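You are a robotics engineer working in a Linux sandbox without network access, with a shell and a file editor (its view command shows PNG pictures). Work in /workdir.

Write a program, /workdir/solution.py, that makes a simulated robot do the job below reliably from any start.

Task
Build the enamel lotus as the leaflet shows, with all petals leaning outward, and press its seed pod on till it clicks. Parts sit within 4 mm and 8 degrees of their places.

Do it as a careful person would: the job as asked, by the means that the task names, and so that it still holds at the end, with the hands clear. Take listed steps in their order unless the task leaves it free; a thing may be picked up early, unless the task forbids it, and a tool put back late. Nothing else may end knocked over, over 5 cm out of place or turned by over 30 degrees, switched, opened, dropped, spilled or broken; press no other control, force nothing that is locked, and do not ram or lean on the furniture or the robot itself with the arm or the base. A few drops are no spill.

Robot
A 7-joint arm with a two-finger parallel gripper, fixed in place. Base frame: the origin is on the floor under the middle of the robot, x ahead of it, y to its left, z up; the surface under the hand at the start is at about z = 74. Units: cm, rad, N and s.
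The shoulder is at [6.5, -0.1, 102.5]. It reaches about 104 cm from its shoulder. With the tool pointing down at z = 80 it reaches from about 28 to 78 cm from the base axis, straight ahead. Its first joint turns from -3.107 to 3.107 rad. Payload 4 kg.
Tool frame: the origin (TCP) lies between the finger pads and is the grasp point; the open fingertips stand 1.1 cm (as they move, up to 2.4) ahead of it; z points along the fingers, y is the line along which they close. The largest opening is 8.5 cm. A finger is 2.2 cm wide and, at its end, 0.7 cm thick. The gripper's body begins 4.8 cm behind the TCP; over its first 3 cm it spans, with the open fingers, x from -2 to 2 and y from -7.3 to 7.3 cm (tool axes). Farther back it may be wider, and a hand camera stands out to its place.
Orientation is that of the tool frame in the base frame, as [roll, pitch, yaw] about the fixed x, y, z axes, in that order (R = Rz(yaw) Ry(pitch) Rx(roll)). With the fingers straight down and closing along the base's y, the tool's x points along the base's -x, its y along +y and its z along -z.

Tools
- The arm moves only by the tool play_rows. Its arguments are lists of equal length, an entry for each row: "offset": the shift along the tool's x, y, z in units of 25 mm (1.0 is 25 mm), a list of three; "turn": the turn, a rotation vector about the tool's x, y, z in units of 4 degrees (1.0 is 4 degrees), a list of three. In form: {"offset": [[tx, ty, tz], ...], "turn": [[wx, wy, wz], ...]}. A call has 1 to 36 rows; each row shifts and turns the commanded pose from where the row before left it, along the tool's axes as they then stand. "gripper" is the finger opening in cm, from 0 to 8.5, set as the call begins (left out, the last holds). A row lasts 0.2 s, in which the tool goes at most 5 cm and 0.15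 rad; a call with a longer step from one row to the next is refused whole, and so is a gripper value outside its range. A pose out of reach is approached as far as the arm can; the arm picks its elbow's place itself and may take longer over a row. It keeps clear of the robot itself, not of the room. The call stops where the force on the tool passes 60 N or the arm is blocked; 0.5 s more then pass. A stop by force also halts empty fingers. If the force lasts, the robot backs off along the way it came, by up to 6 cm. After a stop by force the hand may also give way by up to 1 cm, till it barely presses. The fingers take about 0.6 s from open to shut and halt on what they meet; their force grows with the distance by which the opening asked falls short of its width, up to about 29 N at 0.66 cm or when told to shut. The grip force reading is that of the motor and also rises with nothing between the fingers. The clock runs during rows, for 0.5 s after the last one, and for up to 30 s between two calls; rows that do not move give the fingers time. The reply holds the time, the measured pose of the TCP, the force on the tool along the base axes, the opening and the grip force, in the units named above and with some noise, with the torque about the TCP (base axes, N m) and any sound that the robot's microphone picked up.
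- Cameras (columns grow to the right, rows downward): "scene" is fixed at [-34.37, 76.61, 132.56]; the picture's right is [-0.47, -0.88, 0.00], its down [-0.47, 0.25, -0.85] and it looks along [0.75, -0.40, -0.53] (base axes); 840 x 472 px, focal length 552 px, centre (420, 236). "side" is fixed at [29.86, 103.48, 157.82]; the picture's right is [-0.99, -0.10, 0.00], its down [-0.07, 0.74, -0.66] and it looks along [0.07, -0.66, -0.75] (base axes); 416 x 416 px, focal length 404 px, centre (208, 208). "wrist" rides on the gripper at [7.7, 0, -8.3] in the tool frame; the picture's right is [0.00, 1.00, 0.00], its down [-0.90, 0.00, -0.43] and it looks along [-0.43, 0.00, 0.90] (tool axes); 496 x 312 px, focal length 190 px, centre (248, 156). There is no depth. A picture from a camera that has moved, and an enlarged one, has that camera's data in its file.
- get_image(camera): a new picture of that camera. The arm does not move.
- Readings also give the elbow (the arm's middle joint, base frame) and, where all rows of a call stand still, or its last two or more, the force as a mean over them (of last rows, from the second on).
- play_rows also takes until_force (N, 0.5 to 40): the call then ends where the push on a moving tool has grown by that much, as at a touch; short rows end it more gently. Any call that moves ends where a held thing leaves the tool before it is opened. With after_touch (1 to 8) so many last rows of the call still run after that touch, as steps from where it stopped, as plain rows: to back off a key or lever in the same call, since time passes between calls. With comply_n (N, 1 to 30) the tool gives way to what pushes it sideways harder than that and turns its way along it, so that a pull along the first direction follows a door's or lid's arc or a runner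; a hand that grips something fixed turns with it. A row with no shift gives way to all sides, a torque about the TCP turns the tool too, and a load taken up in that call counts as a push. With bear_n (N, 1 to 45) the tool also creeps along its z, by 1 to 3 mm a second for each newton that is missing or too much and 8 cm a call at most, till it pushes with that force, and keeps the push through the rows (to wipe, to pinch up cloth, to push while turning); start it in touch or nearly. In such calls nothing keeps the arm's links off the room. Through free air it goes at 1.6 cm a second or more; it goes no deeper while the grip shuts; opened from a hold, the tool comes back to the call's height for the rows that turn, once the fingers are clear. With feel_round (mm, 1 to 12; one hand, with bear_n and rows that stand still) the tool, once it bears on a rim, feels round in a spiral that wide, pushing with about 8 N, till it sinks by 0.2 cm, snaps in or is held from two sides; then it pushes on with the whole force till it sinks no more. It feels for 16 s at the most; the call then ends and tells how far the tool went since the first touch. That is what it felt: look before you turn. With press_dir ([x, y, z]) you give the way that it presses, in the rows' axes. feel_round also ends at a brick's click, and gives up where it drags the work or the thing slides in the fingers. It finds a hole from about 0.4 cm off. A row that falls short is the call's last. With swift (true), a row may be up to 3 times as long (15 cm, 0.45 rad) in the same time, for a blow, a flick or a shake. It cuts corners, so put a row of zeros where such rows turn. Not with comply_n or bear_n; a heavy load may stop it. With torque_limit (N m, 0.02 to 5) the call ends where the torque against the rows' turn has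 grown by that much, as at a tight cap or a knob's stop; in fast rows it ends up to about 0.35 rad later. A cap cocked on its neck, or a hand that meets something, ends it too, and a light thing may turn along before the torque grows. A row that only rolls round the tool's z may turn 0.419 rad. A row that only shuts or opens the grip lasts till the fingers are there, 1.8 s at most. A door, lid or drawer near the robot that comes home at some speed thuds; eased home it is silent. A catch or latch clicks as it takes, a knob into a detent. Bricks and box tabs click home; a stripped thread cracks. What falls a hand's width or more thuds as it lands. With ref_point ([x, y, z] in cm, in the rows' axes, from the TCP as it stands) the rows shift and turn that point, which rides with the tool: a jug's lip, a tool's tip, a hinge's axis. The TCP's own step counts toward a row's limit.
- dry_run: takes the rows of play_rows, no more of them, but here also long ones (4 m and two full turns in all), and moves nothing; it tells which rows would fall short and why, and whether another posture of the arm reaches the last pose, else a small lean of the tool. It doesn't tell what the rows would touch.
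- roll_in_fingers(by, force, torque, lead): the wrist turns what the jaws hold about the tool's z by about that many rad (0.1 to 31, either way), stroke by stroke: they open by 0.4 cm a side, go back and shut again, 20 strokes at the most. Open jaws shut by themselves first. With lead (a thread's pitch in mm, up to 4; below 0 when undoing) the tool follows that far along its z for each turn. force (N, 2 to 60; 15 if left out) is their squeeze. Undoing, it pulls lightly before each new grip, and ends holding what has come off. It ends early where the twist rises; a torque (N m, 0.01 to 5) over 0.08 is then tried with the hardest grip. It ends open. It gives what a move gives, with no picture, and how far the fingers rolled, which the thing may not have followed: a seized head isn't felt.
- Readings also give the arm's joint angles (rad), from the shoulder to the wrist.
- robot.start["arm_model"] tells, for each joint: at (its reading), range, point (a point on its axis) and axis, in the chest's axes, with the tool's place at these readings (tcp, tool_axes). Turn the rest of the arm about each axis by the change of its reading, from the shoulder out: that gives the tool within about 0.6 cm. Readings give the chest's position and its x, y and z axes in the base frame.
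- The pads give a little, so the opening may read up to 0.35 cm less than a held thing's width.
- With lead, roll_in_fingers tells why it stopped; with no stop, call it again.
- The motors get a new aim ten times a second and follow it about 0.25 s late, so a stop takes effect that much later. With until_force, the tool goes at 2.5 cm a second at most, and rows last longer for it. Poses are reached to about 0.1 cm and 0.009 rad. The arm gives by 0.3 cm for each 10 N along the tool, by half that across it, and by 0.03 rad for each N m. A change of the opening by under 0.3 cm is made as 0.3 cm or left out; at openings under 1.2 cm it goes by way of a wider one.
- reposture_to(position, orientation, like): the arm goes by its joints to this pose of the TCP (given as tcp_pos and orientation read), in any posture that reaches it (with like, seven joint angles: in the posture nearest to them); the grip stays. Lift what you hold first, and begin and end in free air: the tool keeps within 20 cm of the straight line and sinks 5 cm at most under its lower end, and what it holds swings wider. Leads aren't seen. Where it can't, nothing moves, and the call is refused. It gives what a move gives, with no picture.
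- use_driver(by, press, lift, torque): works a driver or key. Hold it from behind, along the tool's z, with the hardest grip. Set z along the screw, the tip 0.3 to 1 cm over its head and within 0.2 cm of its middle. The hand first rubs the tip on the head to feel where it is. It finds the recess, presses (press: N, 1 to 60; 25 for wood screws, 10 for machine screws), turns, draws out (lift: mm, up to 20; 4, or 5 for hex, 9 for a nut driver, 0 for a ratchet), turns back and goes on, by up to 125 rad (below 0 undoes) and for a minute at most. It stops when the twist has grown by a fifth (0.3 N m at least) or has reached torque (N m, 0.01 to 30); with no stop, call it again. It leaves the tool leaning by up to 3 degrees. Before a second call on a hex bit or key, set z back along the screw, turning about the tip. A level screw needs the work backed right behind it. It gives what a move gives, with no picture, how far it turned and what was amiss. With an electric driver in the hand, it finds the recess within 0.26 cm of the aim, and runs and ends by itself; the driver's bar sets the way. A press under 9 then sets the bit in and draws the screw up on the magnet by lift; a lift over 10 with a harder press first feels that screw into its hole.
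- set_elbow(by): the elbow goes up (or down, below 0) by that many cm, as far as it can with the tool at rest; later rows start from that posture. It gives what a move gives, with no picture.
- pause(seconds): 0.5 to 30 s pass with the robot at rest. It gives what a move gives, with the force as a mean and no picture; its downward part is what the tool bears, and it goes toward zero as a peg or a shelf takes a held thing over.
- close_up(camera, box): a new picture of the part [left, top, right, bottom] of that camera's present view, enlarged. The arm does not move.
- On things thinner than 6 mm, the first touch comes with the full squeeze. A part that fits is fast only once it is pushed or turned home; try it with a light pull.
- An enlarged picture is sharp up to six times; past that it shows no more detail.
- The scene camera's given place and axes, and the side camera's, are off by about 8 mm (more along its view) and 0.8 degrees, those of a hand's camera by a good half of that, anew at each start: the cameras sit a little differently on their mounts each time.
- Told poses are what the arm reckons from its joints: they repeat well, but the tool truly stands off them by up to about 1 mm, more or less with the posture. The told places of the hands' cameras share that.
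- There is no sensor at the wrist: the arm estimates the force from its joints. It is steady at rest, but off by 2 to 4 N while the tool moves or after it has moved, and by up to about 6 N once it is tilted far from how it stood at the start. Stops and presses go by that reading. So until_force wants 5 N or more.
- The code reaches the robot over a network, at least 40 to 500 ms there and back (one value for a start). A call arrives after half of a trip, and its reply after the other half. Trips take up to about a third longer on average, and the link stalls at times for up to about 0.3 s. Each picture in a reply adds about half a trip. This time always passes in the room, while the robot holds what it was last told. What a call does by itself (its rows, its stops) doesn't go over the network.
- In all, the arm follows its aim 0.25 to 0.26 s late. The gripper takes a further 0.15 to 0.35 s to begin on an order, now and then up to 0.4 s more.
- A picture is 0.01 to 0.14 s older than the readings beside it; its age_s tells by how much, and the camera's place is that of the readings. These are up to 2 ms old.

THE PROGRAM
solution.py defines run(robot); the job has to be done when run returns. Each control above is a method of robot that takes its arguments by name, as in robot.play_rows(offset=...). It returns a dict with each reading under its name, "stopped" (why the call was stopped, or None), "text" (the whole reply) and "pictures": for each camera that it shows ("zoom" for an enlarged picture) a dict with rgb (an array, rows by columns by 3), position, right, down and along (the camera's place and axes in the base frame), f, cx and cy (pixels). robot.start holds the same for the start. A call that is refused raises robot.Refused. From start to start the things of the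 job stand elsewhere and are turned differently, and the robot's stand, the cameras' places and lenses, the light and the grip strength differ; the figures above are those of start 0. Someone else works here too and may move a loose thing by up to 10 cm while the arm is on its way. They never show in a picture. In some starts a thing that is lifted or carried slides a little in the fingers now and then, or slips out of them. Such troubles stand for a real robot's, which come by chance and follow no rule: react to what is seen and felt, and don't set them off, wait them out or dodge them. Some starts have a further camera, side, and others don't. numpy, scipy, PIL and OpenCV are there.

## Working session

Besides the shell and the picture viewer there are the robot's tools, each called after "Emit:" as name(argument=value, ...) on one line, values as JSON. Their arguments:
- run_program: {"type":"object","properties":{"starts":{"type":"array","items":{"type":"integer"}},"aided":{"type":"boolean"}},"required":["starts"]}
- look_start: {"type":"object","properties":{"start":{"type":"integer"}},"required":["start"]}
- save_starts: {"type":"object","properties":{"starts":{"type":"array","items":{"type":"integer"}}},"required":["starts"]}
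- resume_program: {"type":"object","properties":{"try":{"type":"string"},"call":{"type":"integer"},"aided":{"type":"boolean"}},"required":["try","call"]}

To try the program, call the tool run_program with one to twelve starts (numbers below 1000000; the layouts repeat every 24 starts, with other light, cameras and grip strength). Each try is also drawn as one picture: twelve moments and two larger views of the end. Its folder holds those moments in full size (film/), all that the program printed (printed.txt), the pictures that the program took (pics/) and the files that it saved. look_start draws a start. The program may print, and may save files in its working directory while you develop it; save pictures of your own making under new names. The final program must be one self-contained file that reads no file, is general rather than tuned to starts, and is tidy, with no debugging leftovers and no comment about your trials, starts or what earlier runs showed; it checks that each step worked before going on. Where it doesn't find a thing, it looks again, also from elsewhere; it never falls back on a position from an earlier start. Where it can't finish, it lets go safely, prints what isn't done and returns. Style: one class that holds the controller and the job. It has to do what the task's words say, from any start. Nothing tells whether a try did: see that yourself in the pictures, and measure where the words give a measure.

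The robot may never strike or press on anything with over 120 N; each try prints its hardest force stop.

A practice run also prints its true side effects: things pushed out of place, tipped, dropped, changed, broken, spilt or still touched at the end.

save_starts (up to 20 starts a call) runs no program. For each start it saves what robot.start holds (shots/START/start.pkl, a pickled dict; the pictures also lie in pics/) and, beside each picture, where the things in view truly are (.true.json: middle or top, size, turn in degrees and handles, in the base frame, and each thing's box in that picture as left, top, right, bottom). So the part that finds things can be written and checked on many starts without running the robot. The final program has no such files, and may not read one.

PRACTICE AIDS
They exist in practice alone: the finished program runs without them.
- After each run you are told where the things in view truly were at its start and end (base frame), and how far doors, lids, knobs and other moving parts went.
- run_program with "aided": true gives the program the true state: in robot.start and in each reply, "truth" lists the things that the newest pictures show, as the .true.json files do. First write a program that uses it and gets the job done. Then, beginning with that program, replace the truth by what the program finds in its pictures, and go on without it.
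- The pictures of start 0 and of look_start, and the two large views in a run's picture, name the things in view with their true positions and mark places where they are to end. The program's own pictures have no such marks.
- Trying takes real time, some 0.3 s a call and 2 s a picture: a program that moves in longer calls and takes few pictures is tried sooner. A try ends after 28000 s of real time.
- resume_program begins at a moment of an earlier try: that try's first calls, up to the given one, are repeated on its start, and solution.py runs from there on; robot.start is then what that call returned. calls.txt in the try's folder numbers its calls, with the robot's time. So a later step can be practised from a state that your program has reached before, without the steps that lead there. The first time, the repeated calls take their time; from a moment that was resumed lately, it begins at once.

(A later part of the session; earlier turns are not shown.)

```bash
cd /workdir && cat dev/p5.py dev/p6.py
```

```text
# ---------------------------------------------------------------- finding the loose parts

YELLOW, RED, PINK, WHITE, GOLDEN = np.eye(5)
# The least share of its outline that one view has to bear out. The pod's shows poorly on wood.
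LEAST_SHARE = {"large": 0.5, "small": 0.5, "pod": 0.35}
PAINT = {"large": (PINK, RED, YELLOW), "small": (WHITE, PINK, YELLOW)}


def paint_map(view):
    """How much each pixel looks like each of the four enamels, and like yellow enamel or brass."""
    r, g, b = np.moveaxis(cv2.GaussianBlur(view.rgb, (0, 0), 0.7) + 6, 2, 0)
    redness, yellowness, lit = (r - g) / r, (g - b) / r, ramp(r, 55, 85)
    red, golden = ramp(redness, 0.52, 0.66), ramp(yellowness, 0.36, 0.46)
    white = ramp(yellowness, 0.2, 0.13) * ramp(redness, 0.2, 0.12) * ramp(b, 105, 135)
    return lit[..., None] * np.dstack([golden * ramp(yellowness, 0.38, 0.5) * ramp(redness, 0.34, 0.26), red,
                                       ramp(redness - yellowness, 0.1, 0.22) * (1 - red), white, golden])


def directions(count):
    """Unit vectors spread evenly over the sphere."""
    z = (2 * np.arange(count) + 1) / count - 1
    return np.array([np.sqrt(1 - h * h) * level(2.39996 * k) + h * UP for k, h in enumerate(z)])


def toward(axis):
    """The least turn that takes z to this axis."""
    return rot(unit(np.cross(UP, axis) + [1e-9, 0, 0]) * angle_between(UP, axis))


@lru_cache(maxsize=None)
def template(kind):
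    """Points on a part with the weight of each enamel there, and the turns in which it is sought."""
    if kind == "pod":
        points = np.array([np.interp(z, *POD_PROFILE[1:-1].T) * 0.85 * level(a) + z * UP
                           for z in (0.1, 0.6, 2.6, 4.3) for a in rad(np.arange(0, 360, 45))])
        axes = [UP, -UP] + [level(a) + rise * UP for a in rad(np.arange(0, 360, 15)) for rise in (-0.25, 0.2)]
        return Record(anchor=2.55 * UP, points=points, weights=np.tile(GOLDEN / len(points), (len(points), 1)),
                      turns=np.array([toward(unit(axis)) for axis in axes]))
    m = PETALS[kind]
    rows = []
    for zone, colour in enumerate(PAINT[kind]):
        chosen = np.flatnonzero(m.zone == zone)[2::(4, 4, 3)[zone]]
        rows += [(p, colour * (0.45, 0.35, 0.2)[zone] / len(chosen))
                 for p in m.points[chosen] - (0.5, 0.25, 0.25)[zone] * m.out[chosen]]
    chosen = np.flatnonzero(m.zone == 0)[2::4]
    rows += [(p, PAINT[kind][0] * -0.25 / len(chosen)) for p in m.points[chosen] + 0.5 * m.out[chosen]]
    turns = [toward(normal) @ rot([0, 0, spin]) @ m.blade[:3, :3].T
             for normal in directions(110) for spin in rad(np.arange(0, 360, 15))]
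    points, weights = (np.array(column) for column in zip(*rows))
    return Record(anchor=m.heart, points=points, weights=weights, turns=np.array(turns))


def paint_scores(views, maps, kind, turns, anchor):
    """For each turn of a part about its anchor, how well its enamels agree with the views (to 1)."""
    t = template(kind)
    points = (t.points - t.anchor) @ turns.transpose(0, 2, 1) + anchor
    scores = [(sample(view, paint, points) * t.weights).sum((1, 2)) for view, paint in zip(views, maps)
              if in_sight(view, anchor[None])[0]]
    return np.mean(scores, axis=0) if scores else np.zeros(len(turns))


def likely_spots(view, paint, height):
    """The pixels of a view where a petal's heart or the pod may show, as (pixel, kinds)."""
    def scale_at(pixel):
        return view.f / np.linalg.norm(on_level(view, pixel, height) - view.camera[:3, 3])

    def blobs(mask):
        _, labels, stats, centres = cv2.connectedComponentsWithStats(mask.astype(np.uint8))
        return [(pixel, stats[k, cv2.CC_STAT_AREA] / scale_at(pixel) ** 2, labels == k)
                for k, pixel in enumerate(centres) if k and stats[k, cv2.CC_STAT_AREA] > 0.25 * scale_at(pixel) ** 2]

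    spots = []
    for pixel, area, mask in blobs(paint @ YELLOW > 0.5):
        beside = cv2.distanceTransform((~mask).astype(np.uint8), cv2.DIST_L2, 3) < 0.7 * scale_at(pixel) + 1
        painted = paint[beside].sum(0) / scale_at(pixel) ** 2
        kinds = [kind for kind in PETALS if painted @ PAINT[kind][1] > 0.15]
        spots += [(pixel, kinds)] if kinds and area < 8 else []
    size = int(scale_at(np.array(paint.shape[1::-1]) / 2)) | 1
    disc = cv2.getStructuringElement(cv2.MORPH_ELLIPSE, (size, size))
    solid = cv2.morphologyEx(cv2.medianBlur((paint @ GOLDEN > 0.5).astype(np.uint8), size), cv2.MORPH_OPEN, disc)
    return spots + [(pixel, ["pod"]) for pixel, area, _ in blobs(solid) if 5.5 < area < 25]


def body_points(parts):
    return np.vstack([apply(part.pose, MODELS[part.kind].body) for part in parts] + [np.zeros((0, 3))])


def on_seeds(views, T):
    """The pod's pose, spun and shifted across its axis onto the green seeds where a view shows them."""
    top = apply(T, SEEDS[0])
    view = max(views, key=lambda view: unit(view.camera[:3, 3] - top) @ T[:3, 2])
    if unit(view.camera[:3, 3] - top) @ T[:3, 2] < 0.35:
        return T
    cells, patch = level_cells(np.zeros(3), 2.4, 0.06), level_cells(np.zeros(3), 1.38, 0.06)
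    r, g, _ = np.moveaxis(sample(view, view.rgb, apply(T, cells + SEEDS[0])) + 6, 2, 0)
    green, on_top = ramp((g - r) / (g + r), 0, 0.15), np.linalg.norm(patch, axis=2) < 1.4
    best = (0.45, np.eye(4))
    for spin in rad(np.arange(-30, 30, 3)):
        dots = cKDTree(SEEDS[:, :2]).query(patch @ rot([0, 0, spin])[:, :2])[0] < SEED_RADIUS
        kernel = dots / dots.sum() - (on_top & ~dots) / (on_top & ~dots).sum()
        score = cv2.filter2D(green, -1, kernel)
        if score.max() > best[0]:
            best = (score.max(), flat_pose(cells[np.unravel_index(score.argmax(), score.shape)], spin))
    return T @ best[1]


def fit_part(views, kind, T, others=(), reaches=COARSE + FINE[2:], free=ANYHOW):
    for stage in (reaches[:len(reaches) // 2], reaches[len(reaches) // 2:]):
        T, share = fit_outline(views, on_seeds(views, T) if kind == "pod" else T, OUTLINES[kind], stage, free, others)
    return Record(kind=kind, pose=T, share=share, came_to=None)


def match_part(views, maps, kind, anchors, others):
    """The part of this kind that best fits the views with its anchor at one of these places."""
    t = template(kind)
    scores = np.array([paint_scores(views, maps, kind, t.turns, anchor) for anchor in anchors])
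    least = max(0.3, 0.75 * scores.max())
    best = Record(kind=kind, share=0.0)
    for _ in range(8):
        a, k = np.unravel_index(scores.argmax(), scores.shape)
        if scores[a, k] < least or best.share > 0.8:
            break
        part = fit_part(views, kind, pose(t.turns[k], anchors[a] - t.turns[k] @ t.anchor), others)
        shown = sum(points_in_sight(view, part.pose, OUTLINES[kind], others) for view in views)
        if shown > 90 and paint_scores(views, maps, kind, part.pose[None, :3, :3], apply(part.pose, t.anchor))[0] > 0.3:
            best = max(best, part, key=lambda candidate: candidate.share)
        scores[:, (t.turns * t.turns[k]).sum((1, 2)) > 1 + 2 * np.cos(0.55)] = 0
    return best


def find_parts(views, heights, wanted, known=()):
    """The parts that the views show at these heights and at places that are `wanted`.

    Also gives the places where something like a part shows but none fits.
    """
    maps = [paint_map(view) for view in views]
    parts, doubts = [], []
    spots = [(view, *spot) for view, paint in zip(views, maps) for spot in likely_spots(view, paint, heights[0])]
    for least in (0.6, 0.45):
        doubts = []
        for view, pixel, kinds in spots:
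            ray = np.array([on_level(view, pixel, height) for height in heights])
            ball = directions(20)[:, None] * (1.5 if kinds == ["pod"] else 0.35)
            yellow = sum(sample(other, paint @ YELLOW, ray + ball).sum(0) for other, paint in zip(views, maps))
            anchors = ray[np.argsort(-yellow)[:2]]
            way = unit(ray[0] - view.camera[:3, 3])
            misses = [np.linalg.norm(np.cross(apply(part.pose, template(part.kind).anchor) - ray[0], way))
                      for part in [*parts, *known]]
            if wanted(anchors[0]) and min(misses, default=9) > 1.2:
                others = body_points([*parts, *known])
                part = max((match_part(views, maps, kind, anchors, others) for kind in kinds), key=lambda p: p.share)
                if part.share < least:
                    doubts.append(anchors[0])
                elif not any(same_part(part, other) for other in [*parts, *known]):
                    parts.append(part)
    return [fit_part(views, part.kind, part.pose, body_points([p for p in [*parts, *known] if p is not part]), FINE)
            for part in parts], doubts


def middle(part):
    return apply(part.pose, MODELS[part.kind].middle)


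def alike(a, b, shift, turn):
    """Whether two poses of a part agree within a shift and a turn. The pod's spin doesn't count."""
    turned = angle_between(a.pose[:3, 2], b.pose[:3, 2]) if a.kind == "pod" else turn_between(a.pose, b.pose)
    return np.linalg.norm(middle(a) - middle(b)) < shift and turned < turn


def same_part(a, b):
    """Whether two finds take up the same room."""
    return np.mean(cKDTree(body_points([a])).query(body_points([b]))[0] < 0.35) > 0.3


def in_slot(part, height):
    """Whether a part is a petal that stands upright with its collar at this height."""
    return part.kind in PETALS and part.pose[2, 2] > 0.96 and abs(part.pose[2, 3] - height) < 0.5


def plate_under(petals, guess):
    """The plate's pose near `guess` that puts its seats under these petals; those far from any count little."""
    def marks(kind, T):
        return apply(T, [0 * UP, MODELS[kind].middle])[:, :2].ravel()

    def misses(x):
        plate = guess @ flat_pose((*x[:2], 0), x[2])
        return np.concatenate([min((marks(kind, plate @ seat) - marks(kind, petal.pose)
                                    for (kind, _), seat in SEATS.items() if kind == petal.kind), key=np.linalg.norm)
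                               for petal in petals])

    x = least_squares(misses, np.zeros(3), loss="soft_l1", f_scale=0.08).x
    return guess @ flat_pose((*x[:2], 0), x[2])


# ---------------------------------------------------------------- planning holds and places

REST_PITCH = {"large": rad(51.5), "small": rad(71), "pod": rad(78)}
# Ways to let a part go on the table: pitch and roll from its rest (degrees), and the gap under it.
RELEASES = ((0, 0, 0.05), (0, 0, 0.7), (0, 25, 0.3), (0, -25, 0.3), (30, 0, 0.1), (-25, 0, 0.1),
            (60, 0, 0.1), (-45, 0, 0.1), (0, 60, 0.3), (0, -60, 0.3), (80, 0, 0.1))
BODY_RADIUS, PAD_HALF, JAW_GAP, RELEASE_GAP = 0.1, 1.1, 0.9, 0.5
DRAG_LENGTH, DRAG_TURN, LEAST_EASE, PATIENCE = 3.5, 0.7, -0.5, 40
NUDGES = ((0, 0), (0, 0), (0.16, 0), (-0.16, 0), (0, 0.14), (0, -0.14), (0.34, 0), (-0.34, 0))
DETOUR = {"stand": 0.0, "rack": 0.45, "end": 0.45, "table": 0.9}


def outline_points(low, high, z):
    points = box_points((*low, z), (*high, z), 0.3)
    return points[(np.isclose(points[:, :2], low) | np.isclose(points[:, :2], high)).any(1)]


BOARD_POINTS = np.vstack([outline_points((-BOARD_HALF,) * 2, (BOARD_HALF,) * 2, FELT_HEIGHT - BODY_RADIUS)]
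                         + [outline_points(low, high, RACK_HEIGHT - BODY_RADIUS) for low, high in RACKS])
STAND_POINTS = np.array([5.9 * level(a) - z * UP for a in rad(np.arange(0, 360, 6)) for z in np.arange(0.1, 7.5)]
                        + [0.3 * level(a) + z * UP for a in rad(np.arange(0, 360, 60)) for z in (0.4, 0.8, 1.2)])


@lru_cache(maxsize=None)
def laid_down(kind):
    """Poses over the origin in which a part may be let go, each with a cost.

    From all but the last, which is a petal's rest on its face, it comes to lie face up.
    """
    m, rest = MODELS[kind], REST_PITCH[kind]
    ways = [(pitch, roll, drop, 0.2 * drop + 0.01 * (abs(pitch) + abs(roll))) for pitch, roll, drop in RELEASES
            if kind != "pod" or (roll == 0 and abs(pitch) <= 30)]
    spins = rad(np.arange(0, 360, 30)) if kind == "pod" else [0.0]
    found = []
    for (pitch, roll, drop, cost), spin in product(ways + [(175, 0, 0.1, 2.2)] * (kind in PETALS), spins):
        R = rot([rad(roll), 0, 0]) @ rot([0, rest + rad(pitch), 0]) @ rot([0, 0, spin])
        lowest = (m.body @ R.T)[:, 2].min() - BODY_RADIUS * (kind != "pod")
        found.append((pose(R, -R @ m.middle * [1, 1, 0] + (drop - lowest) * UP), cost))
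    return found


def in_plain_view(kind, grip, shut):
    """Whether the camera can measure a held part: the pod not by its ends, a petal not by its collar nor edge on."""
    if kind == "pod":
        return shut < 4.0
    sight = unit(WRIST_CAMERA[:3, 3] - apply(grip, PETALS[kind].middle))
    return shut > 2.2 and abs(sight @ grip[:3, :3] @ PETALS[kind].blade[:3, 2]) > 0.4


def hold_families(kind):
    """The places to hold a part by, each as (centre, width, cost, axis of roll, twist, pitches, rolls, offsets).

    A petal is held across its blade, or by its collar. The pod is held round its body; where the room
    allows nothing else, by its two ends, or askew, which turns it square to the jaws.
    """
    m = MODELS[kind]
    if kind in PETALS:
        axis, flat, rolls = m.blade[:3, 0], round(np.degrees(REST_PITCH[kind]), -1), (0, 7, -7, 15, -15, 25, -25)
        return [(m.waist, m.width, 0.0, axis, 0, range(-180, 180, 10), rolls, (0, 0.45, -0.45, 0.75)),
                (0.2 * UP, 1.36, 0.25, axis, 0, flat + np.arange(-180, 180, 15), (0, 12, -12, 25, -25), (0.8, -0.8))]
    spins, offsets = range(-180, 180, 10), (0, 0.7, -0.7)
    return [(m.waist, m.width, 0.0, UP, 0, range(0, 121, 10), spins, offsets),
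            (m.waist - 0.6 * UP, m.width, 0.0, UP, 0, range(130, 181, 10), spins, (0,)),
            (2.3 * UP, 4.7, 0.3, UP, 90, (90,), spins, offsets),
            *((2.5 * UP, width, 0.55, UP, twist, range(45, 136, 15), spins[::2], offsets)
              for twist, width in ((30, 4.5), (-30, 4.5), (60, 5.3), (-60, 5.3)))]


@lru_cache(maxsize=None)
def holds(kind):
    """The ways to hold a part, with the fingertips level with the two places that they are to press."""
    body, found = MODELS[kind].body, []
    for centre, width, cost, axis, twist, pitches, rolls, offsets in hold_families(kind):
        for pitch, roll, offset in grid(rad(pitches), rad(rolls), offsets):
            R = rot(axis * roll) @ rot([rad(twist), 0, 0]) @ rot([0, np.pi - pitch, 0])
            across = R[:, 1] if kind == "pod" else np.array([0.0, 1.0, 0.0])
            contacts = (np.outer([0.5, -0.5], width * across) @ R) + [offset, 0, 0]
            found.append(Record(R=R, tips=centre - offset * R[:, 0], contacts=contacts,
                                cost=cost + (0 if kind == "pod" else 0.6 * abs(roll)),
                                wings=body[np.abs(body[:, 1]) > width / 2 + 0.2]))
    return found


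def firmness(contacts, depth):
    """How well the pads cover the places that they press, with the fingertips `depth` beyond them."""
    inside = min((depth - contacts[:, 2]).min(), (PAD_HALF + 0.2 - np.abs(contacts[:, 0])).min())
    return min(inside, 0.5 + 0.5 * (inside - 0.5), 0.75)
```

```bash
cd /workdir && cat dev/c1.py
```

```text
# ---------------------------------------------------------------- the controller and the job

class LotusBuilder:
    """Finds the stand and the parts, and builds the lotus. A setback is raised as RuntimeError."""

    def __init__(self, robot):
        self.robot = robot
        self.chain = arm_chain(robot.start)
        self.reading = robot.start
        self.aim = tool_pose(robot.start)
        self.settled = True
        self.random = np.random.default_rng(1)
        self.mount, self.camera_places, self.gains = np.eye(4), [], np.ones(3)
        self.table = TABLE_HEIGHT
        self.plate = self.leaflet = self.top = self.held = None
        self.boards, self.parts, self.failed_grasps, self.drags = [], [], [], []
        self.flower, self.flower_in_doubt, self.clicked = set(), False, False

    # ------------------------------------------------------------ moving

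    @property
    def tool(self):
        return tool_pose(self.reading)

    @property
    def hand(self):
        opening = float(np.clip(round(self.reading["grip_width"], 1), 0, WIDE_OPEN))
        return hand_boxes(opening, opening)

    @property
    def down(self):
        """Straight down, in the tool's axes."""
        return (-self.aim[2, :3]).tolist()

    @property
    def heard_click(self):
        return any(sound in str(self.reading.get("heard")) for sound in ("snap", "click"))

    def play(self, offsets, turns, **options):
        self.reading = self.robot.play_rows(offset=offsets, turn=turns, **options)
        self.settled = False

    def move(self, target, step=3.0, **options):
        """Goes straight to a pose. Tells whether it got there without a stop."""
        start = self.aim
        turn, shift = rot_vector(start[:3, :3].T @ target[:3, :3]), target[:3, 3] - start[:3, 3]
        count = int(np.clip(np.ceil(max(np.linalg.norm(shift) / step, np.linalg.norm(turn) / 0.1)), 1, 36))
        offsets = [((start[:3, :3] @ rot(turn * k / count)).T @ shift / count / 2.5).tolist() for k in range(count)]
        self.play(offsets, [(turn / count / rad(4)).tolist()] * count, **options)
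        arrived = (not self.reading["stopped"] and np.linalg.norm(self.tool[:3, 3] - target[:3, 3]) < 0.7
                   and turn_between(self.tool, target) < 0.05)
        self.aim = target if arrived else self.tool
        return arrived

    def stay(self, rows, **options):
        self.play([[0, 0, 0]] * rows, [[0, 0, 0]] * rows, **options)

    def grip(self, opening):
        self.stay(5, gripper=float(opening))
        return self.reading["grip_width"]

    def rest(self):
        """Lets the arm come to rest, and takes its pose for the commanded one where the two have parted."""
        if not self.settled:
            self.reading = self.robot.pause(seconds=0.6)
            self.settled = True
            if np.linalg.norm(self.tool[:3, 3] - self.aim[:3, 3]) > 0.1 or turn_between(self.tool, self.aim) > 0.012:
                self.aim = self.tool

    def extent(self, T):
        """Points round the hand and what it holds."""
        held = [apply(self.held.grip, MODELS[self.held.kind].body[::6])] if self.held else []
        return apply(T, np.vstack([self.hand.corners, *held]))

    def headroom(self, T):
        """How far the hand, and what it holds, stays above all that may stand on the table."""
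        points = self.extent(T)
        roof = np.full(len(points), self.table + (6.0 if self.held else 10.0))
        tall = [(middle(part) + 4.5 * UP, 6) for part in self.parts]
        if self.plate is not None:
            tall.append((self.plate[:3, 3] + 7.7 * UP, 14))
        for top, radius in tall:
            beside = np.maximum(0, np.linalg.norm(points[:, :2] - top[:2], axis=1) - radius)
            roof = np.maximum(roof, top[2] - 1.5 * beside)
        return (points[:, 2] - roof).min()

    def clearance(self, T):
        return min(self.headroom(T), self.room_clearance(self.extent(T)) - WALL_MARGIN)

    def from_edge(self, points):
        """How far inside the table's near edge and ends each point lies."""
        x, y, _ = apply(inverse(self.top.frame), points).T
        return np.min([y, x - self.top.ends[0], self.top.ends[1] - x], axis=0)

    def room_clearance(self, points):
        """How far the points stay from the leaflet and from the walls round the table."""
        if self.top is None:
            return np.inf
        along = apply(inverse(self.top.frame), points)[:, 0]
        return min(leaflet_distance(self.leaflet, points).min() - 1.0,
                   along.min() - self.top.ends[0], self.top.ends[1] - along.max())

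    def raised(self, T, rise):
        """A pose higher up, and nearer the robot where the arm would not reach that."""
        wrist = T[:3, 3] + rise * UP - WRIST_BACK * T[:3, 2] - self.chain.shoulder
        return shifted(T, rise * UP - max(0, np.linalg.norm(wrist) - 70) * 1.1 * level(heading(wrist)))

    def lifted(self, T, spare=1.0):
        """The pose raised till the arm can travel from it."""
        for _ in range(8):
            missing = spare - self.headroom(T)
            if missing < 0.05:
                break
            T = self.raised(T, min(missing, 3))
        return T

    def hub(self, q):
        """A posture over the table's near side, facing the same way as `q`."""
        return np.array([q[0], 0.35, 0, 1.45, 0, 1.3, np.clip(q[4] + q[6], -2.6, 2.6)])

    def exposure(self, T):
        """How far past the table's edge the part in the fingers could bounce, if it fell from here."""
        if not self.held:
            return 0.0
        place = apply(T @ self.held.grip, MODELS[self.held.kind].middle)
        return max(0.0, place[2] - self.table + 3 - self.from_edge(place[None])[0])

    def fault(self, postures):
        """How much a way through these postures lacks in clearance, and how much more exposed it is than its ends."""
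        steps = [forward(self.chain, q)[0] for a, b in zip(postures, postures[1:])
                 for q in np.linspace(a, b, int(np.abs(b - a).max() / 0.08) + 3)]
        clearances, exposures = np.array([(self.clearance(T), self.exposure(T)) for T in steps]).T
        return (10 * max(0, min(-0.5, *clearances[[0, -1]]) - clearances.min())
                + max(0, exposures.max() - exposures[[0, -1]].max() - 1))

    def halfway(self, here, there):
        """A posture between two others, on an arc round the arm's foot, with the hand low and over the table."""
        q = (here + there) / 2
        R = forward(self.chain, q)[0][:3, :3]
        ends = np.array([forward(self.chain, end)[0][:3, 3] - self.chain.shoulder for end in (here, there)])
        place = np.hypot(*ends.T[:2]).mean() * level(np.mean([heading(end) for end in ends])) + ends[:, 2].min() * UP
        choices = []
        for righted, inward in product((0, 0.3, 0.6), (0, 4, 8) if self.held else (0,)):
            T = pose(rot(righted * np.cross(R[:, 2], -UP)) @ R, self.chain.shoulder + place)
            T = self.lifted(self.raised(shifted(T, inward * self.top.frame[:3, 1]) if inward else T, 0), 2.0)
            choices.append((10 * max(0, 1 - self.clearance(T)) + self.exposure(T) + 0.2 * inward + 4 * righted, T))
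        solved = (solve_arm(self.chain, T, q) for _, T in sorted(choices, key=lambda choice: choice[0]))
        return next((exact for exact in solved if exact is not None), q)

    def low_route(self, here, there, splits):
        """Postures on a low way, which is halved till each piece is good."""
        if splits == 0 or self.fault([here, there]) == 0:
            return [there]
        q = self.halfway(here, there)
        return self.low_route(here, q, splits - 1) + self.low_route(q, there, splits - 1)

    def route(self, here, there):
        """The postures on a way that is clear of everything and carries a part low over the table."""
        routes = [self.low_route(here, there, 4 if self.held else 1)]
        if self.fault([here] + routes[0]) > 0:
            routes += [[self.hub((here + there) / 2), there], [self.hub(here), self.hub(there), there]]
        return min(routes, key=lambda route: self.fault([here] + route))

    def travel(self, target, posture):
        """Goes by the joints, clear of everything, to a pose in free air."""
        if self.headroom(self.aim) < 0.5:
            self.move(self.lifted(self.aim))
        exact = solve_arm(self.chain, target, posture)
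        posture = posture if exact is None else exact
        for q in self.route(np.array(self.reading["joint angles"]), posture)[:-1]:
            self.reposture(forward(self.chain, q)[0], q)
        self.reposture(target, posture)

    def reposture(self, target, posture, splits=2):
        """One move by the joints. If refused it is halved, and at last left to the arm's own choice."""
        like = {"like": [float(angle) for angle in posture]} if splits >= 0 else {}
        try:
            self.reading = self.robot.reposture_to(
                position=target[:3, 3].tolist(),
                orientation=Rotation.from_matrix(target[:3, :3]).as_euler("xyz").tolist(), **like)
        except self.robot.Refused as refusal:
            if splits < 0:
                raise RuntimeError(f"no way to a pose: {refusal}") from None
            if splits > 0:
                between = (np.array(self.reading["joint angles"]) + posture) / 2
                self.reposture(forward(self.chain, between)[0], between, splits - 1)
            self.reposture(target, posture, splits - 1)
        self.settled = False
        if self.reading["stopped"] or np.linalg.norm(self.tool[:3, 3] - target[:3, 3]) > 1.0:
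            self.aim = self.tool
            raise RuntimeError("the arm was stopped on its way")
        self.aim = target

    # ------------------------------------------------------------ looking

    def look(self, point=None, half=None):
        """A wrist picture: the whole view, or enlarged to `half` cm above and below a point."""
        self.rest()
        if point is None:
            picture = self.robot.get_image(camera="wrist")["pictures"]["wrist"]
        else:
            lens = self.robot.start["pictures"]["wrist"]
            size = np.array(lens["rgb"].shape[1::-1])
            local = apply(inverse(self.tool @ WRIST_CAMERA @ self.mount), point)
            depth = max(local[2], 2.0)
            reach = size / 2 * np.clip(2 * lens["f"] * half / depth / size[1], 1 / 6, 0.95)
            middle = np.clip(lens["f"] * local[:2] / depth + [lens["cx"], lens["cy"]], reach, size - reach)
            box = np.r_[middle - reach, middle + reach].round().astype(int).tolist()
            picture = self.robot.close_up(camera="wrist", box=box)["pictures"]["zoom"]
        self.camera_places.append(apply(inverse(self.tool), picture["position"]))
        return make_view(picture, self.mount, self.hand, np.mean(self.camera_places, axis=0), self.gains)

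    def stand_off(self, target, distance, side, slant, spin, above=0.28):
        """Takes the camera to look at a point, as nearly as it can in the way asked. Tells whether it could.

        `side` and `spin` count from the heading toward the robot.
        """
        toward = heading(self.chain.shoulder - target)
        changes = grid(*[0.15 * np.arange(-4, 5)] * 2, [0.0, 0.25, 0.5])
        for change in changes[np.argsort(np.linalg.norm(changes, axis=1), kind="stable")]:
            lean = slant * level(toward + side) + change[0] * level(toward) + change[1] * level(toward + np.pi / 2)
            T = looking_pose(target, distance, heading(lean), np.linalg.norm(lean),
                             toward + spin * (1 - 2 * change[2]), above)
            posture = posture_along(self.chain, [T]) if self.clearance(T) > -0.5 else None
            if posture is not None:
                self.travel(T, posture)
                return True
        return False

    # ------------------------------------------------------------ finding the stand

    def sight_plate(self, centre):
        """Looks closely at the plate near `centre`; gives the view and the plate's pose, or None."""
        view = self.look(centre, 10)
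        plate, share = fit_outline([view], match_slots(view, centre), STAND_OUTLINE, FINE[:3] * 2 + FINE, UPRIGHT)
        return (view, plate) if share > 0.5 else None

    def find_stand(self):
        middle = np.r_[self.chain.shoulder[:2] + [45, 0], self.table + PLATE_HEIGHT]
        views = [make_view(picture) for picture in self.robot.start["pictures"].values()]
        for bearing in (0, 0.7, -0.7, 1.4, -1.4, None):
            for centre in green_discs(views, middle, 80):
                if self.stand_off(centre, 34, 0, 0.1, 0):
                    for disc in green_discs([self.look()], centre, 16)[:1]:
                        sighting = self.sight_plate(disc)
                        if sighting:
                            self.plate = sighting[1]
                            return
            if bearing is not None:
                self.stand_off(np.r_[self.chain.shoulder[:2], self.table] + 52 * level(bearing), 48, 0, 0.2, 0)
                views = [self.look()]
        raise RuntimeError("the stand was not found")

    def calibrate(self):
        """Learns the wrist camera's mount and colour cast, and the table's height, from the stand's plate."""
        for _ in range(3):
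            self.find_stand()
            sightings = []
            for distance, side, slant, spin in ((23, 0, 0.3, 0), (23, -1.2, 0.1, -1.3), (40, -1.2, 0.2, -1.6),
                                                (23, 0.6, 0.45, -2.5), (23, 3.1, 0.2, 0), (23, -0.6, 0.45, 2.5),
                                                (40, 1.2, 0.2, 1.6), (23, 1.2, 0.1, 1.3)):
                if self.stand_off(self.plate[:3, 3], distance, side, slant, spin, above=0.05):
                    sightings.append(self.sight_plate(self.plate[:3, 3]))
            sightings = [sighting for sighting in sightings if sighting]
            if len(sightings) >= 5:
                mount, plate, miss = solve_mount(sightings, self.reading["grip_width"])
                if miss < 0.08:
                    self.mount, self.plate, self.table = mount, plate, plate[2, 3] - PLATE_HEIGHT
                    self.gains = colour_gains(sightings)
                    return
        raise RuntimeError("the wrist camera could not be calibrated on the stand")

    # ------------------------------------------------------------ finding the rest

    def survey_room(self):
        """Finds the table's edges, the leaflet and the two boards. Gives the views that it took."""
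        foot = np.r_[self.chain.shoulder[:2], self.table]
        stand = self.plate[:3, 3] - PLATE_HEIGHT * UP
        views = []
        for spread in (0.55, 0.9, 0.3):
            for bearing, reach, distance, slant, above in ((spread, 68, 54, 0.22, 0.2), (0, 68, 54, 0.22, 0.2),
                                                           (0, 85, 60, 0.6, 0.1), (-spread, 68, 54, 0.22, 0.2)):
                if self.stand_off(foot + reach * level(heading(stand - foot) + bearing), distance, 0, slant, 0, above):
                    views.append(self.look())
            top = find_table(views, stand)
            along, inward, yaw = top.frame[:3, 0], top.frame[:3, 1], heading(top.frame[:, 0])
            leaflet, likeness = find_leaflet(views, stand + 35 * inward, yaw)
            boards = [fit_outline(views, find_board(views, stand + side * 30 * along + 5 * inward, 22, yaw)[0],
                                  BOARD_OUTLINE, (1.2, 1.0) + COARSE[:5], ON_TABLE) for side in (-1, 1)]
            if likeness > 0.5 and min(share for _, share in boards) > 0.5:
                self.top, self.leaflet, self.boards = top, leaflet, [T for T, _ in boards]
                return views
        raise RuntimeError("the boards and the leaflet were not all found")

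    def views_round(self, centre, half):
        """Views of a place from three sides, enlarged to `half` cm round it."""
        return [self.look(centre, half) for side, spin in ((-1.9, -1.2), (0, 0), (1.9, 1.2))
                if self.stand_off(centre, 19 + half, side, 0.4, spin)]
```

```bash
cd /workdir && cat dev/c2.py
```

```text
    # ------------------------------------------------------------ planning

    def floor(self, points, margin=0.0):
        """The height of the table, board, rack or plate under each point; `margin` widens the last three."""
        heights = np.full(len(points), self.table)
        for board in self.boards:
            local = apply(inverse(board), points)
            on_felt = np.abs(local[:, :2]).max(1) < BOARD_HALF + margin
            heights += np.where(in_rack(local, margin), RACK_HEIGHT, FELT_HEIGHT * on_felt)
        return heights + PLATE_HEIGHT * (self.from_stand(points) < PLATE_RADIUS + margin)

    def from_stand(self, points):
        return np.linalg.norm(points[..., :2] - self.plate[:2, 3], axis=-1)

    def rack_slots(self, board):
        return [board @ flat_pose((x, y, RACK_HEIGHT), side * np.pi / 2) for x, y in RACK_SLOTS for side in (1, -1)]

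    def settle(self, part, way=UP, most=0.55):
        """Shifts a part's measured pose along `way` till it rests on what is under it, if that is near enough."""
        body, origin = body_points([part]), part.pose[:3, 3]
        slots = [T[:3, 3] for board in self.boards for T in self.rack_slots(board)]
        slot = min(slots, key=lambda p: np.linalg.norm(p - origin))
        if np.linalg.norm(slot - origin) < 0.8 and part.pose[2, 2] > 0.95:
            rise = slot[2] - origin[2]
        else:
            skin = BODY_RADIUS * (part.kind != "pod")
            rise = np.clip(0, *((self.floor(body, margin) - body[:, 2]).max() + skin for margin in (-0.4, 0.2)))
        if abs(rise) < most:
            part.pose = shifted(part.pose, rise * way / max(way[2], 0.5))

    def seated_parts(self, but=None):
        return [Record(kind=key[0], pose=self.plate @ SEATS[key]) for key in sorted(self.flower) if key != but]

    def other_points(self, skip=None):
        return body_points([part for part in self.parts if part is not skip] + self.seated_parts())

    def obstacles(self, near, radius, skip=None):
        """Points on the parts, the boards and the stand round a place."""
        points = np.vstack([self.other_points(skip), apply(self.plate, STAND_POINTS),
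                            *(apply(board, BOARD_POINTS) for board in self.boards)])
        return points[np.linalg.norm(points - near, axis=1) < radius]

    def gaps(self, T, hand, points):
        """How far the hand's boxes stay from the points, and how far its corners stay over the floor."""
        corners, local = apply(T, hand.corners), apply(inverse(T), points)
        local = local[((local > hand.corners.min(0) - 1) & (local < hand.corners.max(0) + 1)).all(1)]
        apart = box_distances(hand, local).min(1, initial=1.0) - BODY_RADIUS
        return apart, (corners[:, 2] - self.floor(corners)).reshape(-1, 8).min(1)

    def hand_gap(self, T, hand, points, margin=WALL_MARGIN):
        """The least room that the fingers have; below 0 too where the rest of the hand has under 0.5 cm."""
        gaps = np.minimum(*self.gaps(T, hand, points))
        return min(gaps[:4].min(), gaps[4:].min() - 0.5, self.room_clearance(apply(T, hand.corners)) - margin)

    def margin_at(self, part):
        """The margin to the walls and the leaflet at a part: the hand may go where the part itself finds room."""
        return min(WALL_MARGIN, self.room_clearance(body_points([part])) + 0.2)

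    def grasps(self, part, near=None):
        """The ways in which the fingers get at a part, best first; with `near`, those like that tool pose."""
        points = self.obstacles(middle(part), 9, part)
        found = []
        for hold in holds(part.kind):
            R = part.pose[:3, :3] @ hold.R
            tilt = angle_between(R[:, 2], -UP)
            if tilt > 1.2 or abs(R[2, 1]) > 0.55 or (near is not None and min(
                    angle_between(R[:, 2], near[:3, 2]) + angle_between(sign * R[:, 1], near[:3, 1])
                    for sign in (1, -1)) > 0.4):
                continue
            shut = round(2 * hold.contacts[0, 1], 1)
            hand = finger_boxes(round(shut + JAW_GAP, 1), shut)
            level_with = pose(R, apply(part.pose, hold.tips) - fingertip(shut) * R[:, 2])
            corners = apply(level_with, hand.corners)
            depth = min(1.3, (corners[:, 2] - self.floor(corners) - 0.06).min() / -R[2, 2])
            around = np.vstack([points, apply(part.pose, hold.wings)])
            while firmness(hold.contacts, depth) > 0.15:
                T = shifted(level_with, depth * R[:, 2])
                apart = self.gaps(T, hand, around)[0].min()
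                if apart > 0.03:
                    worth = (firmness(hold.contacts, depth) - hold.cost + 0.5 * min(apart - 0.3, 0)
                             - 0.12 * tilt ** 2 - 4 * max(0, tilt - 1.0))
                    for turned in (T, T @ flat_pose((0, 0, 0), np.pi)):
                        if near is not None and turn_between(turned, near) > 1:
                            continue
                        doubt = sum(0.4 * (turn_between(turned, bad) < 0.3) for bad in self.failed_grasps
                                    if np.linalg.norm(bad[:3, 3] - T[:3, 3]) < 1.5)
                        found.append(Record(part=part, tool=turned, shut=shut, worth=worth - doubt,
                                            grip=inverse(turned) @ part.pose))
                    if depth < 0.75 or part.kind == "large":
                        break
                    depth = 0.65
                depth -= 0.15
        return sorted(found, key=lambda grasp: -grasp.worth)

    def grasp_posture(self, grasp):
        """The posture from which the arm can carry out a grasp, or None."""
        T = grasp.tool
        if plain_posture(self.chain, T) is None:
            return None
        hand = hand_boxes(round(grasp.shut + JAW_GAP, 1), grasp.shut)
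        points = self.obstacles(T[:3, 3], 45, grasp.part)[::2]
        back = shifted(T, -BACK_OFF * T[:3, 2])
        path = [self.raised(back, 6), back, T, shifted(T, 3 * UP)]
        margin = self.margin_at(grasp.part)
        if any(self.hand_gap(step, hand, points, margin) < 0 for step in [self.raised(T, 10), *path]):
            return None
        return posture_along(self.chain, path)

    def goals(self, kind, came_to, skip=None):
        """The free places where a part of this kind may go, each with a cost.

        They are on the stand, in a rack, on the table, or, for the pod, on its end on the table.
        Those like the place that it last came to cost more, by varying amounts, so that no try repeats itself.
        """
        spins, body, goals = rad(np.arange(0, 360, 15)), MODELS[kind].body, []

        def add(on, key, poses, costs):
            out = np.linalg.norm(poses[0][:2, 3] - self.chain.shoulder[:2])
            detour = DETOUR[on] + (on != "stand") * 0.01 * max(0, abs(out - 55) - 7)
            points = self.obstacles(poses[0][:3, 3], 48, skip)
            costs = detour + np.array(costs) + (on == came_to) * self.random.uniform(0.8, 1.5, len(poses))
            goals.extend(Record(kind=kind, on=on, key=key, pose=T, points=points, cost=cost)
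                         for T, cost in zip(poses, costs))

        if kind == "pod":
            add("stand", (kind, 0), [self.plate @ flat_pose((0, 0, 0), spin) for spin in spins], 0 * spins)
        else:
            for k, slot in enumerate(slot_poses(kind)):
                if (kind, k) not in self.flower:
                    add("stand", (kind, k), [self.plate @ slot], [0])
            loose = cKDTree(self.other_points(skip))
            for k, board in enumerate(self.boards):
                for T in self.rack_slots(board):
                    if min(loose.query(apply(T, body) + rise * UP)[0].min() for rise in (0, 3)) > 1.5:
                        add("rack", k, [T], [0])
        for spot, cramped in self.free_spots(skip):
            inward = heading(self.chain.shoulder - spot)
            for T, cost in laid_down(kind):
                add("table", None, [flat_pose(spot, inward + spin) @ T for spin in spins[::2]],
                    cost + cramped + 0.1 * np.abs(np.abs(spins[::2] - np.pi) - 2.0))
            if kind == "pod":
                add("end", None, [flat_pose(spot, spin) for spin in spins], cramped + 0 * spins)
        return goals

    def free_spots(self, skip=None):
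        """A few level places within easy reach, each with a cost for the room that it lacks round it."""
        spots = apply(self.top.frame, grid(np.arange(self.top.ends[0] + 16, self.top.ends[1] - 16, 1.0),
                                           np.arange(10, 44, 1.0), [0.0]))
        spots[:, 2] = self.floor(spots)
        points = self.obstacles(spots.mean(0), 200, skip)
        room = [cKDTree(points[points[:, 2] > self.table + height, :2]).query(spots[:, :2])[0] + spare
                for height, spare in ((0, 2.0 * (spots[:, 2] > self.table)), (FELT_HEIGHT, 0))]
        room = np.min([*room, leaflet_distance(self.leaflet, spots) - 8, self.from_stand(spots) - 12], axis=0)
        room[spots[:, 2] > self.table + FELT_HEIGHT + 0.1] = 0
        out = np.linalg.norm(spots[:, :2] - self.chain.shoulder[:2], axis=1)
        worth = np.minimum(room, 7) - 0.1 * np.abs(out - 55) - 0.3 * np.maximum(0, out - 70)
        worth -= 0.15 * np.maximum(0, 20 - self.from_edge(spots))
        found = []
        while len(found) < 3 and (not found or worth.max() > 2):
            k = worth.argmax()
            found.append((spots[k], 0.5 * max(0, 6 - room[k])))
            worth[np.linalg.norm(spots - spots[k], axis=1) < 12] = 0
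        return found

    def placing(self, grip, shut, goal, least):
        """What it is worth to put a part held like this at a goal, and the posture for it; None if under `least`."""
        T = goal.pose @ inverse(grip)
        tilt = angle_between(T[:3, 2], -UP)
        worth = -goal.cost - 0.12 * tilt ** 2
        if goal.on in ("stand", "rack"):
            steepness = unit((T @ WRIST_CAMERA)[:3, 3] - goal.pose[:3, 3])[2]
            worth -= 0.6 * ramp(steepness, 0.7, 0.45)
            if steepness < 0.45 or (goal.kind == "pod" and tilt > 0.2) or not in_plain_view(goal.kind, grip, shut):
                return None
        if worth <= least or tilt > 1.25 or plain_posture(self.chain, T) is None:
            return None
        hand = hand_boxes(round(shut + RELEASE_GAP, 1), shut)
        gap = self.hand_gap(T, hand, goal.points)
        if gap > -0.05:
            gap = min(gap, *(self.hand_gap(shifted(T, rise * UP), hand, goal.points) for rise in (1.2, 3, 7)))
        worth += 0.0 if goal.on == "table" else 1.5 * min(gap - 0.25, 0)
        if gap < (-0.05 if goal.on == "stand" else 0.03) or worth <= least:
            return None
        posture = posture_along(self.chain, [self.raised(T, 10), shifted(T, 3 * UP), T])
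        return None if posture is None else Record(goal=goal, worth=worth, posture=posture)

    def best_placing(self, grip, shut, goals, least=-9.0):
        best = None
        for goal in sorted(goals, key=lambda goal: goal.cost):
            if -goal.cost <= least:
                break
            best = self.placing(grip, shut, goal, least) or best
            least = best.worth if best else least
        return best

    def covered(self, part):
        """Whether another part lies in the way up."""
        others, body = cKDTree(self.other_points(part)), body_points([part])
        return min(others.query(body + rise * UP)[0].min() for rise in (0.8, 1.5, 2.5, 4)) < 0.25

    def plan(self, parts, near=None):
        """The best grasp of one of these parts, with a place to take it to; or None."""
        best = None
        for part in parts:
            goals = self.goals(part.kind, part.came_to, part)
            hindrance = 1.5 * self.covered(part)
            for grasp in self.grasps(part, near):
                least = (best.worth if best else -9.0) + 0.01 - grasp.worth + hindrance
                if least >= 0:
                    break
                posture = self.grasp_posture(grasp)
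                placing = None if posture is None else self.best_placing(grasp.grip, grasp.shut, goals, least)
                if placing:
                    best = Record(grasp=grasp, posture=posture, goal=placing.goal, ease=grasp.worth - hindrance,
                                  worth=grasp.worth + placing.worth - hindrance)
        return best

    def strain(self, part):
        """How far beyond easy reach the wrist lies for a grasp of a part, with the hand leaning along it."""
        along = unit(part.pose[:3, 2] * [1, 1, 0] if part.kind == "pod" else np.cross(part.pose[:3, 1], UP))
        wrists = [middle(part) + WRIST_BACK * (np.cos(tilt) * UP + np.sin(tilt) * along) for tilt in (-0.6, 0, 0.6)]
        return max(0, np.linalg.norm(wrists - self.chain.shoulder, axis=1).min() - 66)

    def touches(self, spot, passes):
        """Paths that bring the shut fingertips down on a spot, the most upright first, each with its posture."""
        inward, sides = heading(self.chain.shoulder - spot), sorted(rad(np.arange(-180, 180, 20)), key=abs)
        leans, found = [(0, 0), *product((0.25, 0.5, 0.75, 0.95, 1.15), sides)], []
        for (tilt, side), spin in product(leans, (0, 0.8, -0.8, 1.6, -1.6)):
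            R = rot(tilt * level(inward + side + np.pi / 2)) @ rot([0, 0, inward + spin]) @ rot([0, np.pi, 0])
            lowest = np.r_[np.clip(-4 * R[2, :2], -1, 1) * (PAD_HALF, 0.7), fingertip(0.0)]
            T = pose(R, spot - R @ lowest)
            hover = shifted(T, BACK_OFF * unit(UP + np.tan(min(tilt, 0.6)) * level(inward + side)))
            path = [self.raised(hover, 7), hover, shifted(T, 0.8 * UP), T]
            if passes(path[::-1]) and (posture := posture_along(self.chain, path)) is not None:
                found.append((path, posture))
        return found

    def plan_drag(self, part):
        """How the shut fingertips can draw and turn a part into the open, and into reach; or None."""
        body, spot = body_points([part]), middle(part)
        if self.from_stand(spot) < 11 and spot[2] > self.plate[2, 3]:
            return None
        spot[2] = body[np.linalg.norm(body[:, :2] - spot[:2], axis=1) < 1.3, 2].max() + BODY_RADIUS
        points, margin = self.obstacles(spot, 40, part), self.margin_at(part)
        beside = cKDTree(points[points[:, 2] > body[:, 2].min() + 0.2, :2])
        inward = (self.chain.shoulder - spot) * [1, 1, 0]
        homeward = unit(inward) * np.clip(np.linalg.norm(inward) - 60, -10, 15) / 7

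        def passes(path):
            return all(self.hand_gap(T, hand_boxes(0.0, 0.0), points, margin) > -0.15 for T in path)

        def motion(way, turn, share=1.0):
            return flat_pose(spot + share * DRAG_LENGTH * way, share * turn) @ pose(p=-spot)

        def worth(way, turn):
            steps = [apply(motion(way, turn, share), body) for share in (0.2, 0.5, 1.0)]
            room = sum(min(beside.query(step[:, :2])[0].min(), 2.5) for step in steps)
            blocked = sum(np.mean(self.floor(step) > step[:, 2] + 0.1) for step in steps)
            cramped = (max(0, 12 - self.room_clearance(steps[-1])) + max(0, 8 - self.from_edge(steps[-1]).min())
                       + 2 * max(0, 17 - self.from_stand(spot + DRAG_LENGTH * way)))
            tried = sum(max(0, way @ old) ** 4 for place, old in self.drags if np.linalg.norm(place - spot) < 1.5)
            strain = self.strain(Record(kind=part.kind, pose=motion(way, turn) @ part.pose))
            return room - 30 * blocked - 0.5 * cramped - 3 * tried - strain - 1.5 * abs(turn) + homeward @ way

        choices = product(map(level, rad(np.arange(0, 360, 15))), (0, DRAG_TURN, -DRAG_TURN))
        choices = sorted(choices, key=lambda choice: -worth(*choice))[:36]
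        for (way, turn), (path, posture) in product(choices, self.touches(spot, passes)):
            end = motion(way, turn) @ path[-1]
            if (passes([end, shifted(end, 3 * UP), self.raised(end, 12)])
                    and posture_along(self.chain, [*path, end]) is not None):
                return Record(part=part, spot=spot, hover=path[1], tool=path[-1], posture=posture, way=way,
                              motion=motion(way, turn))
        return None
```

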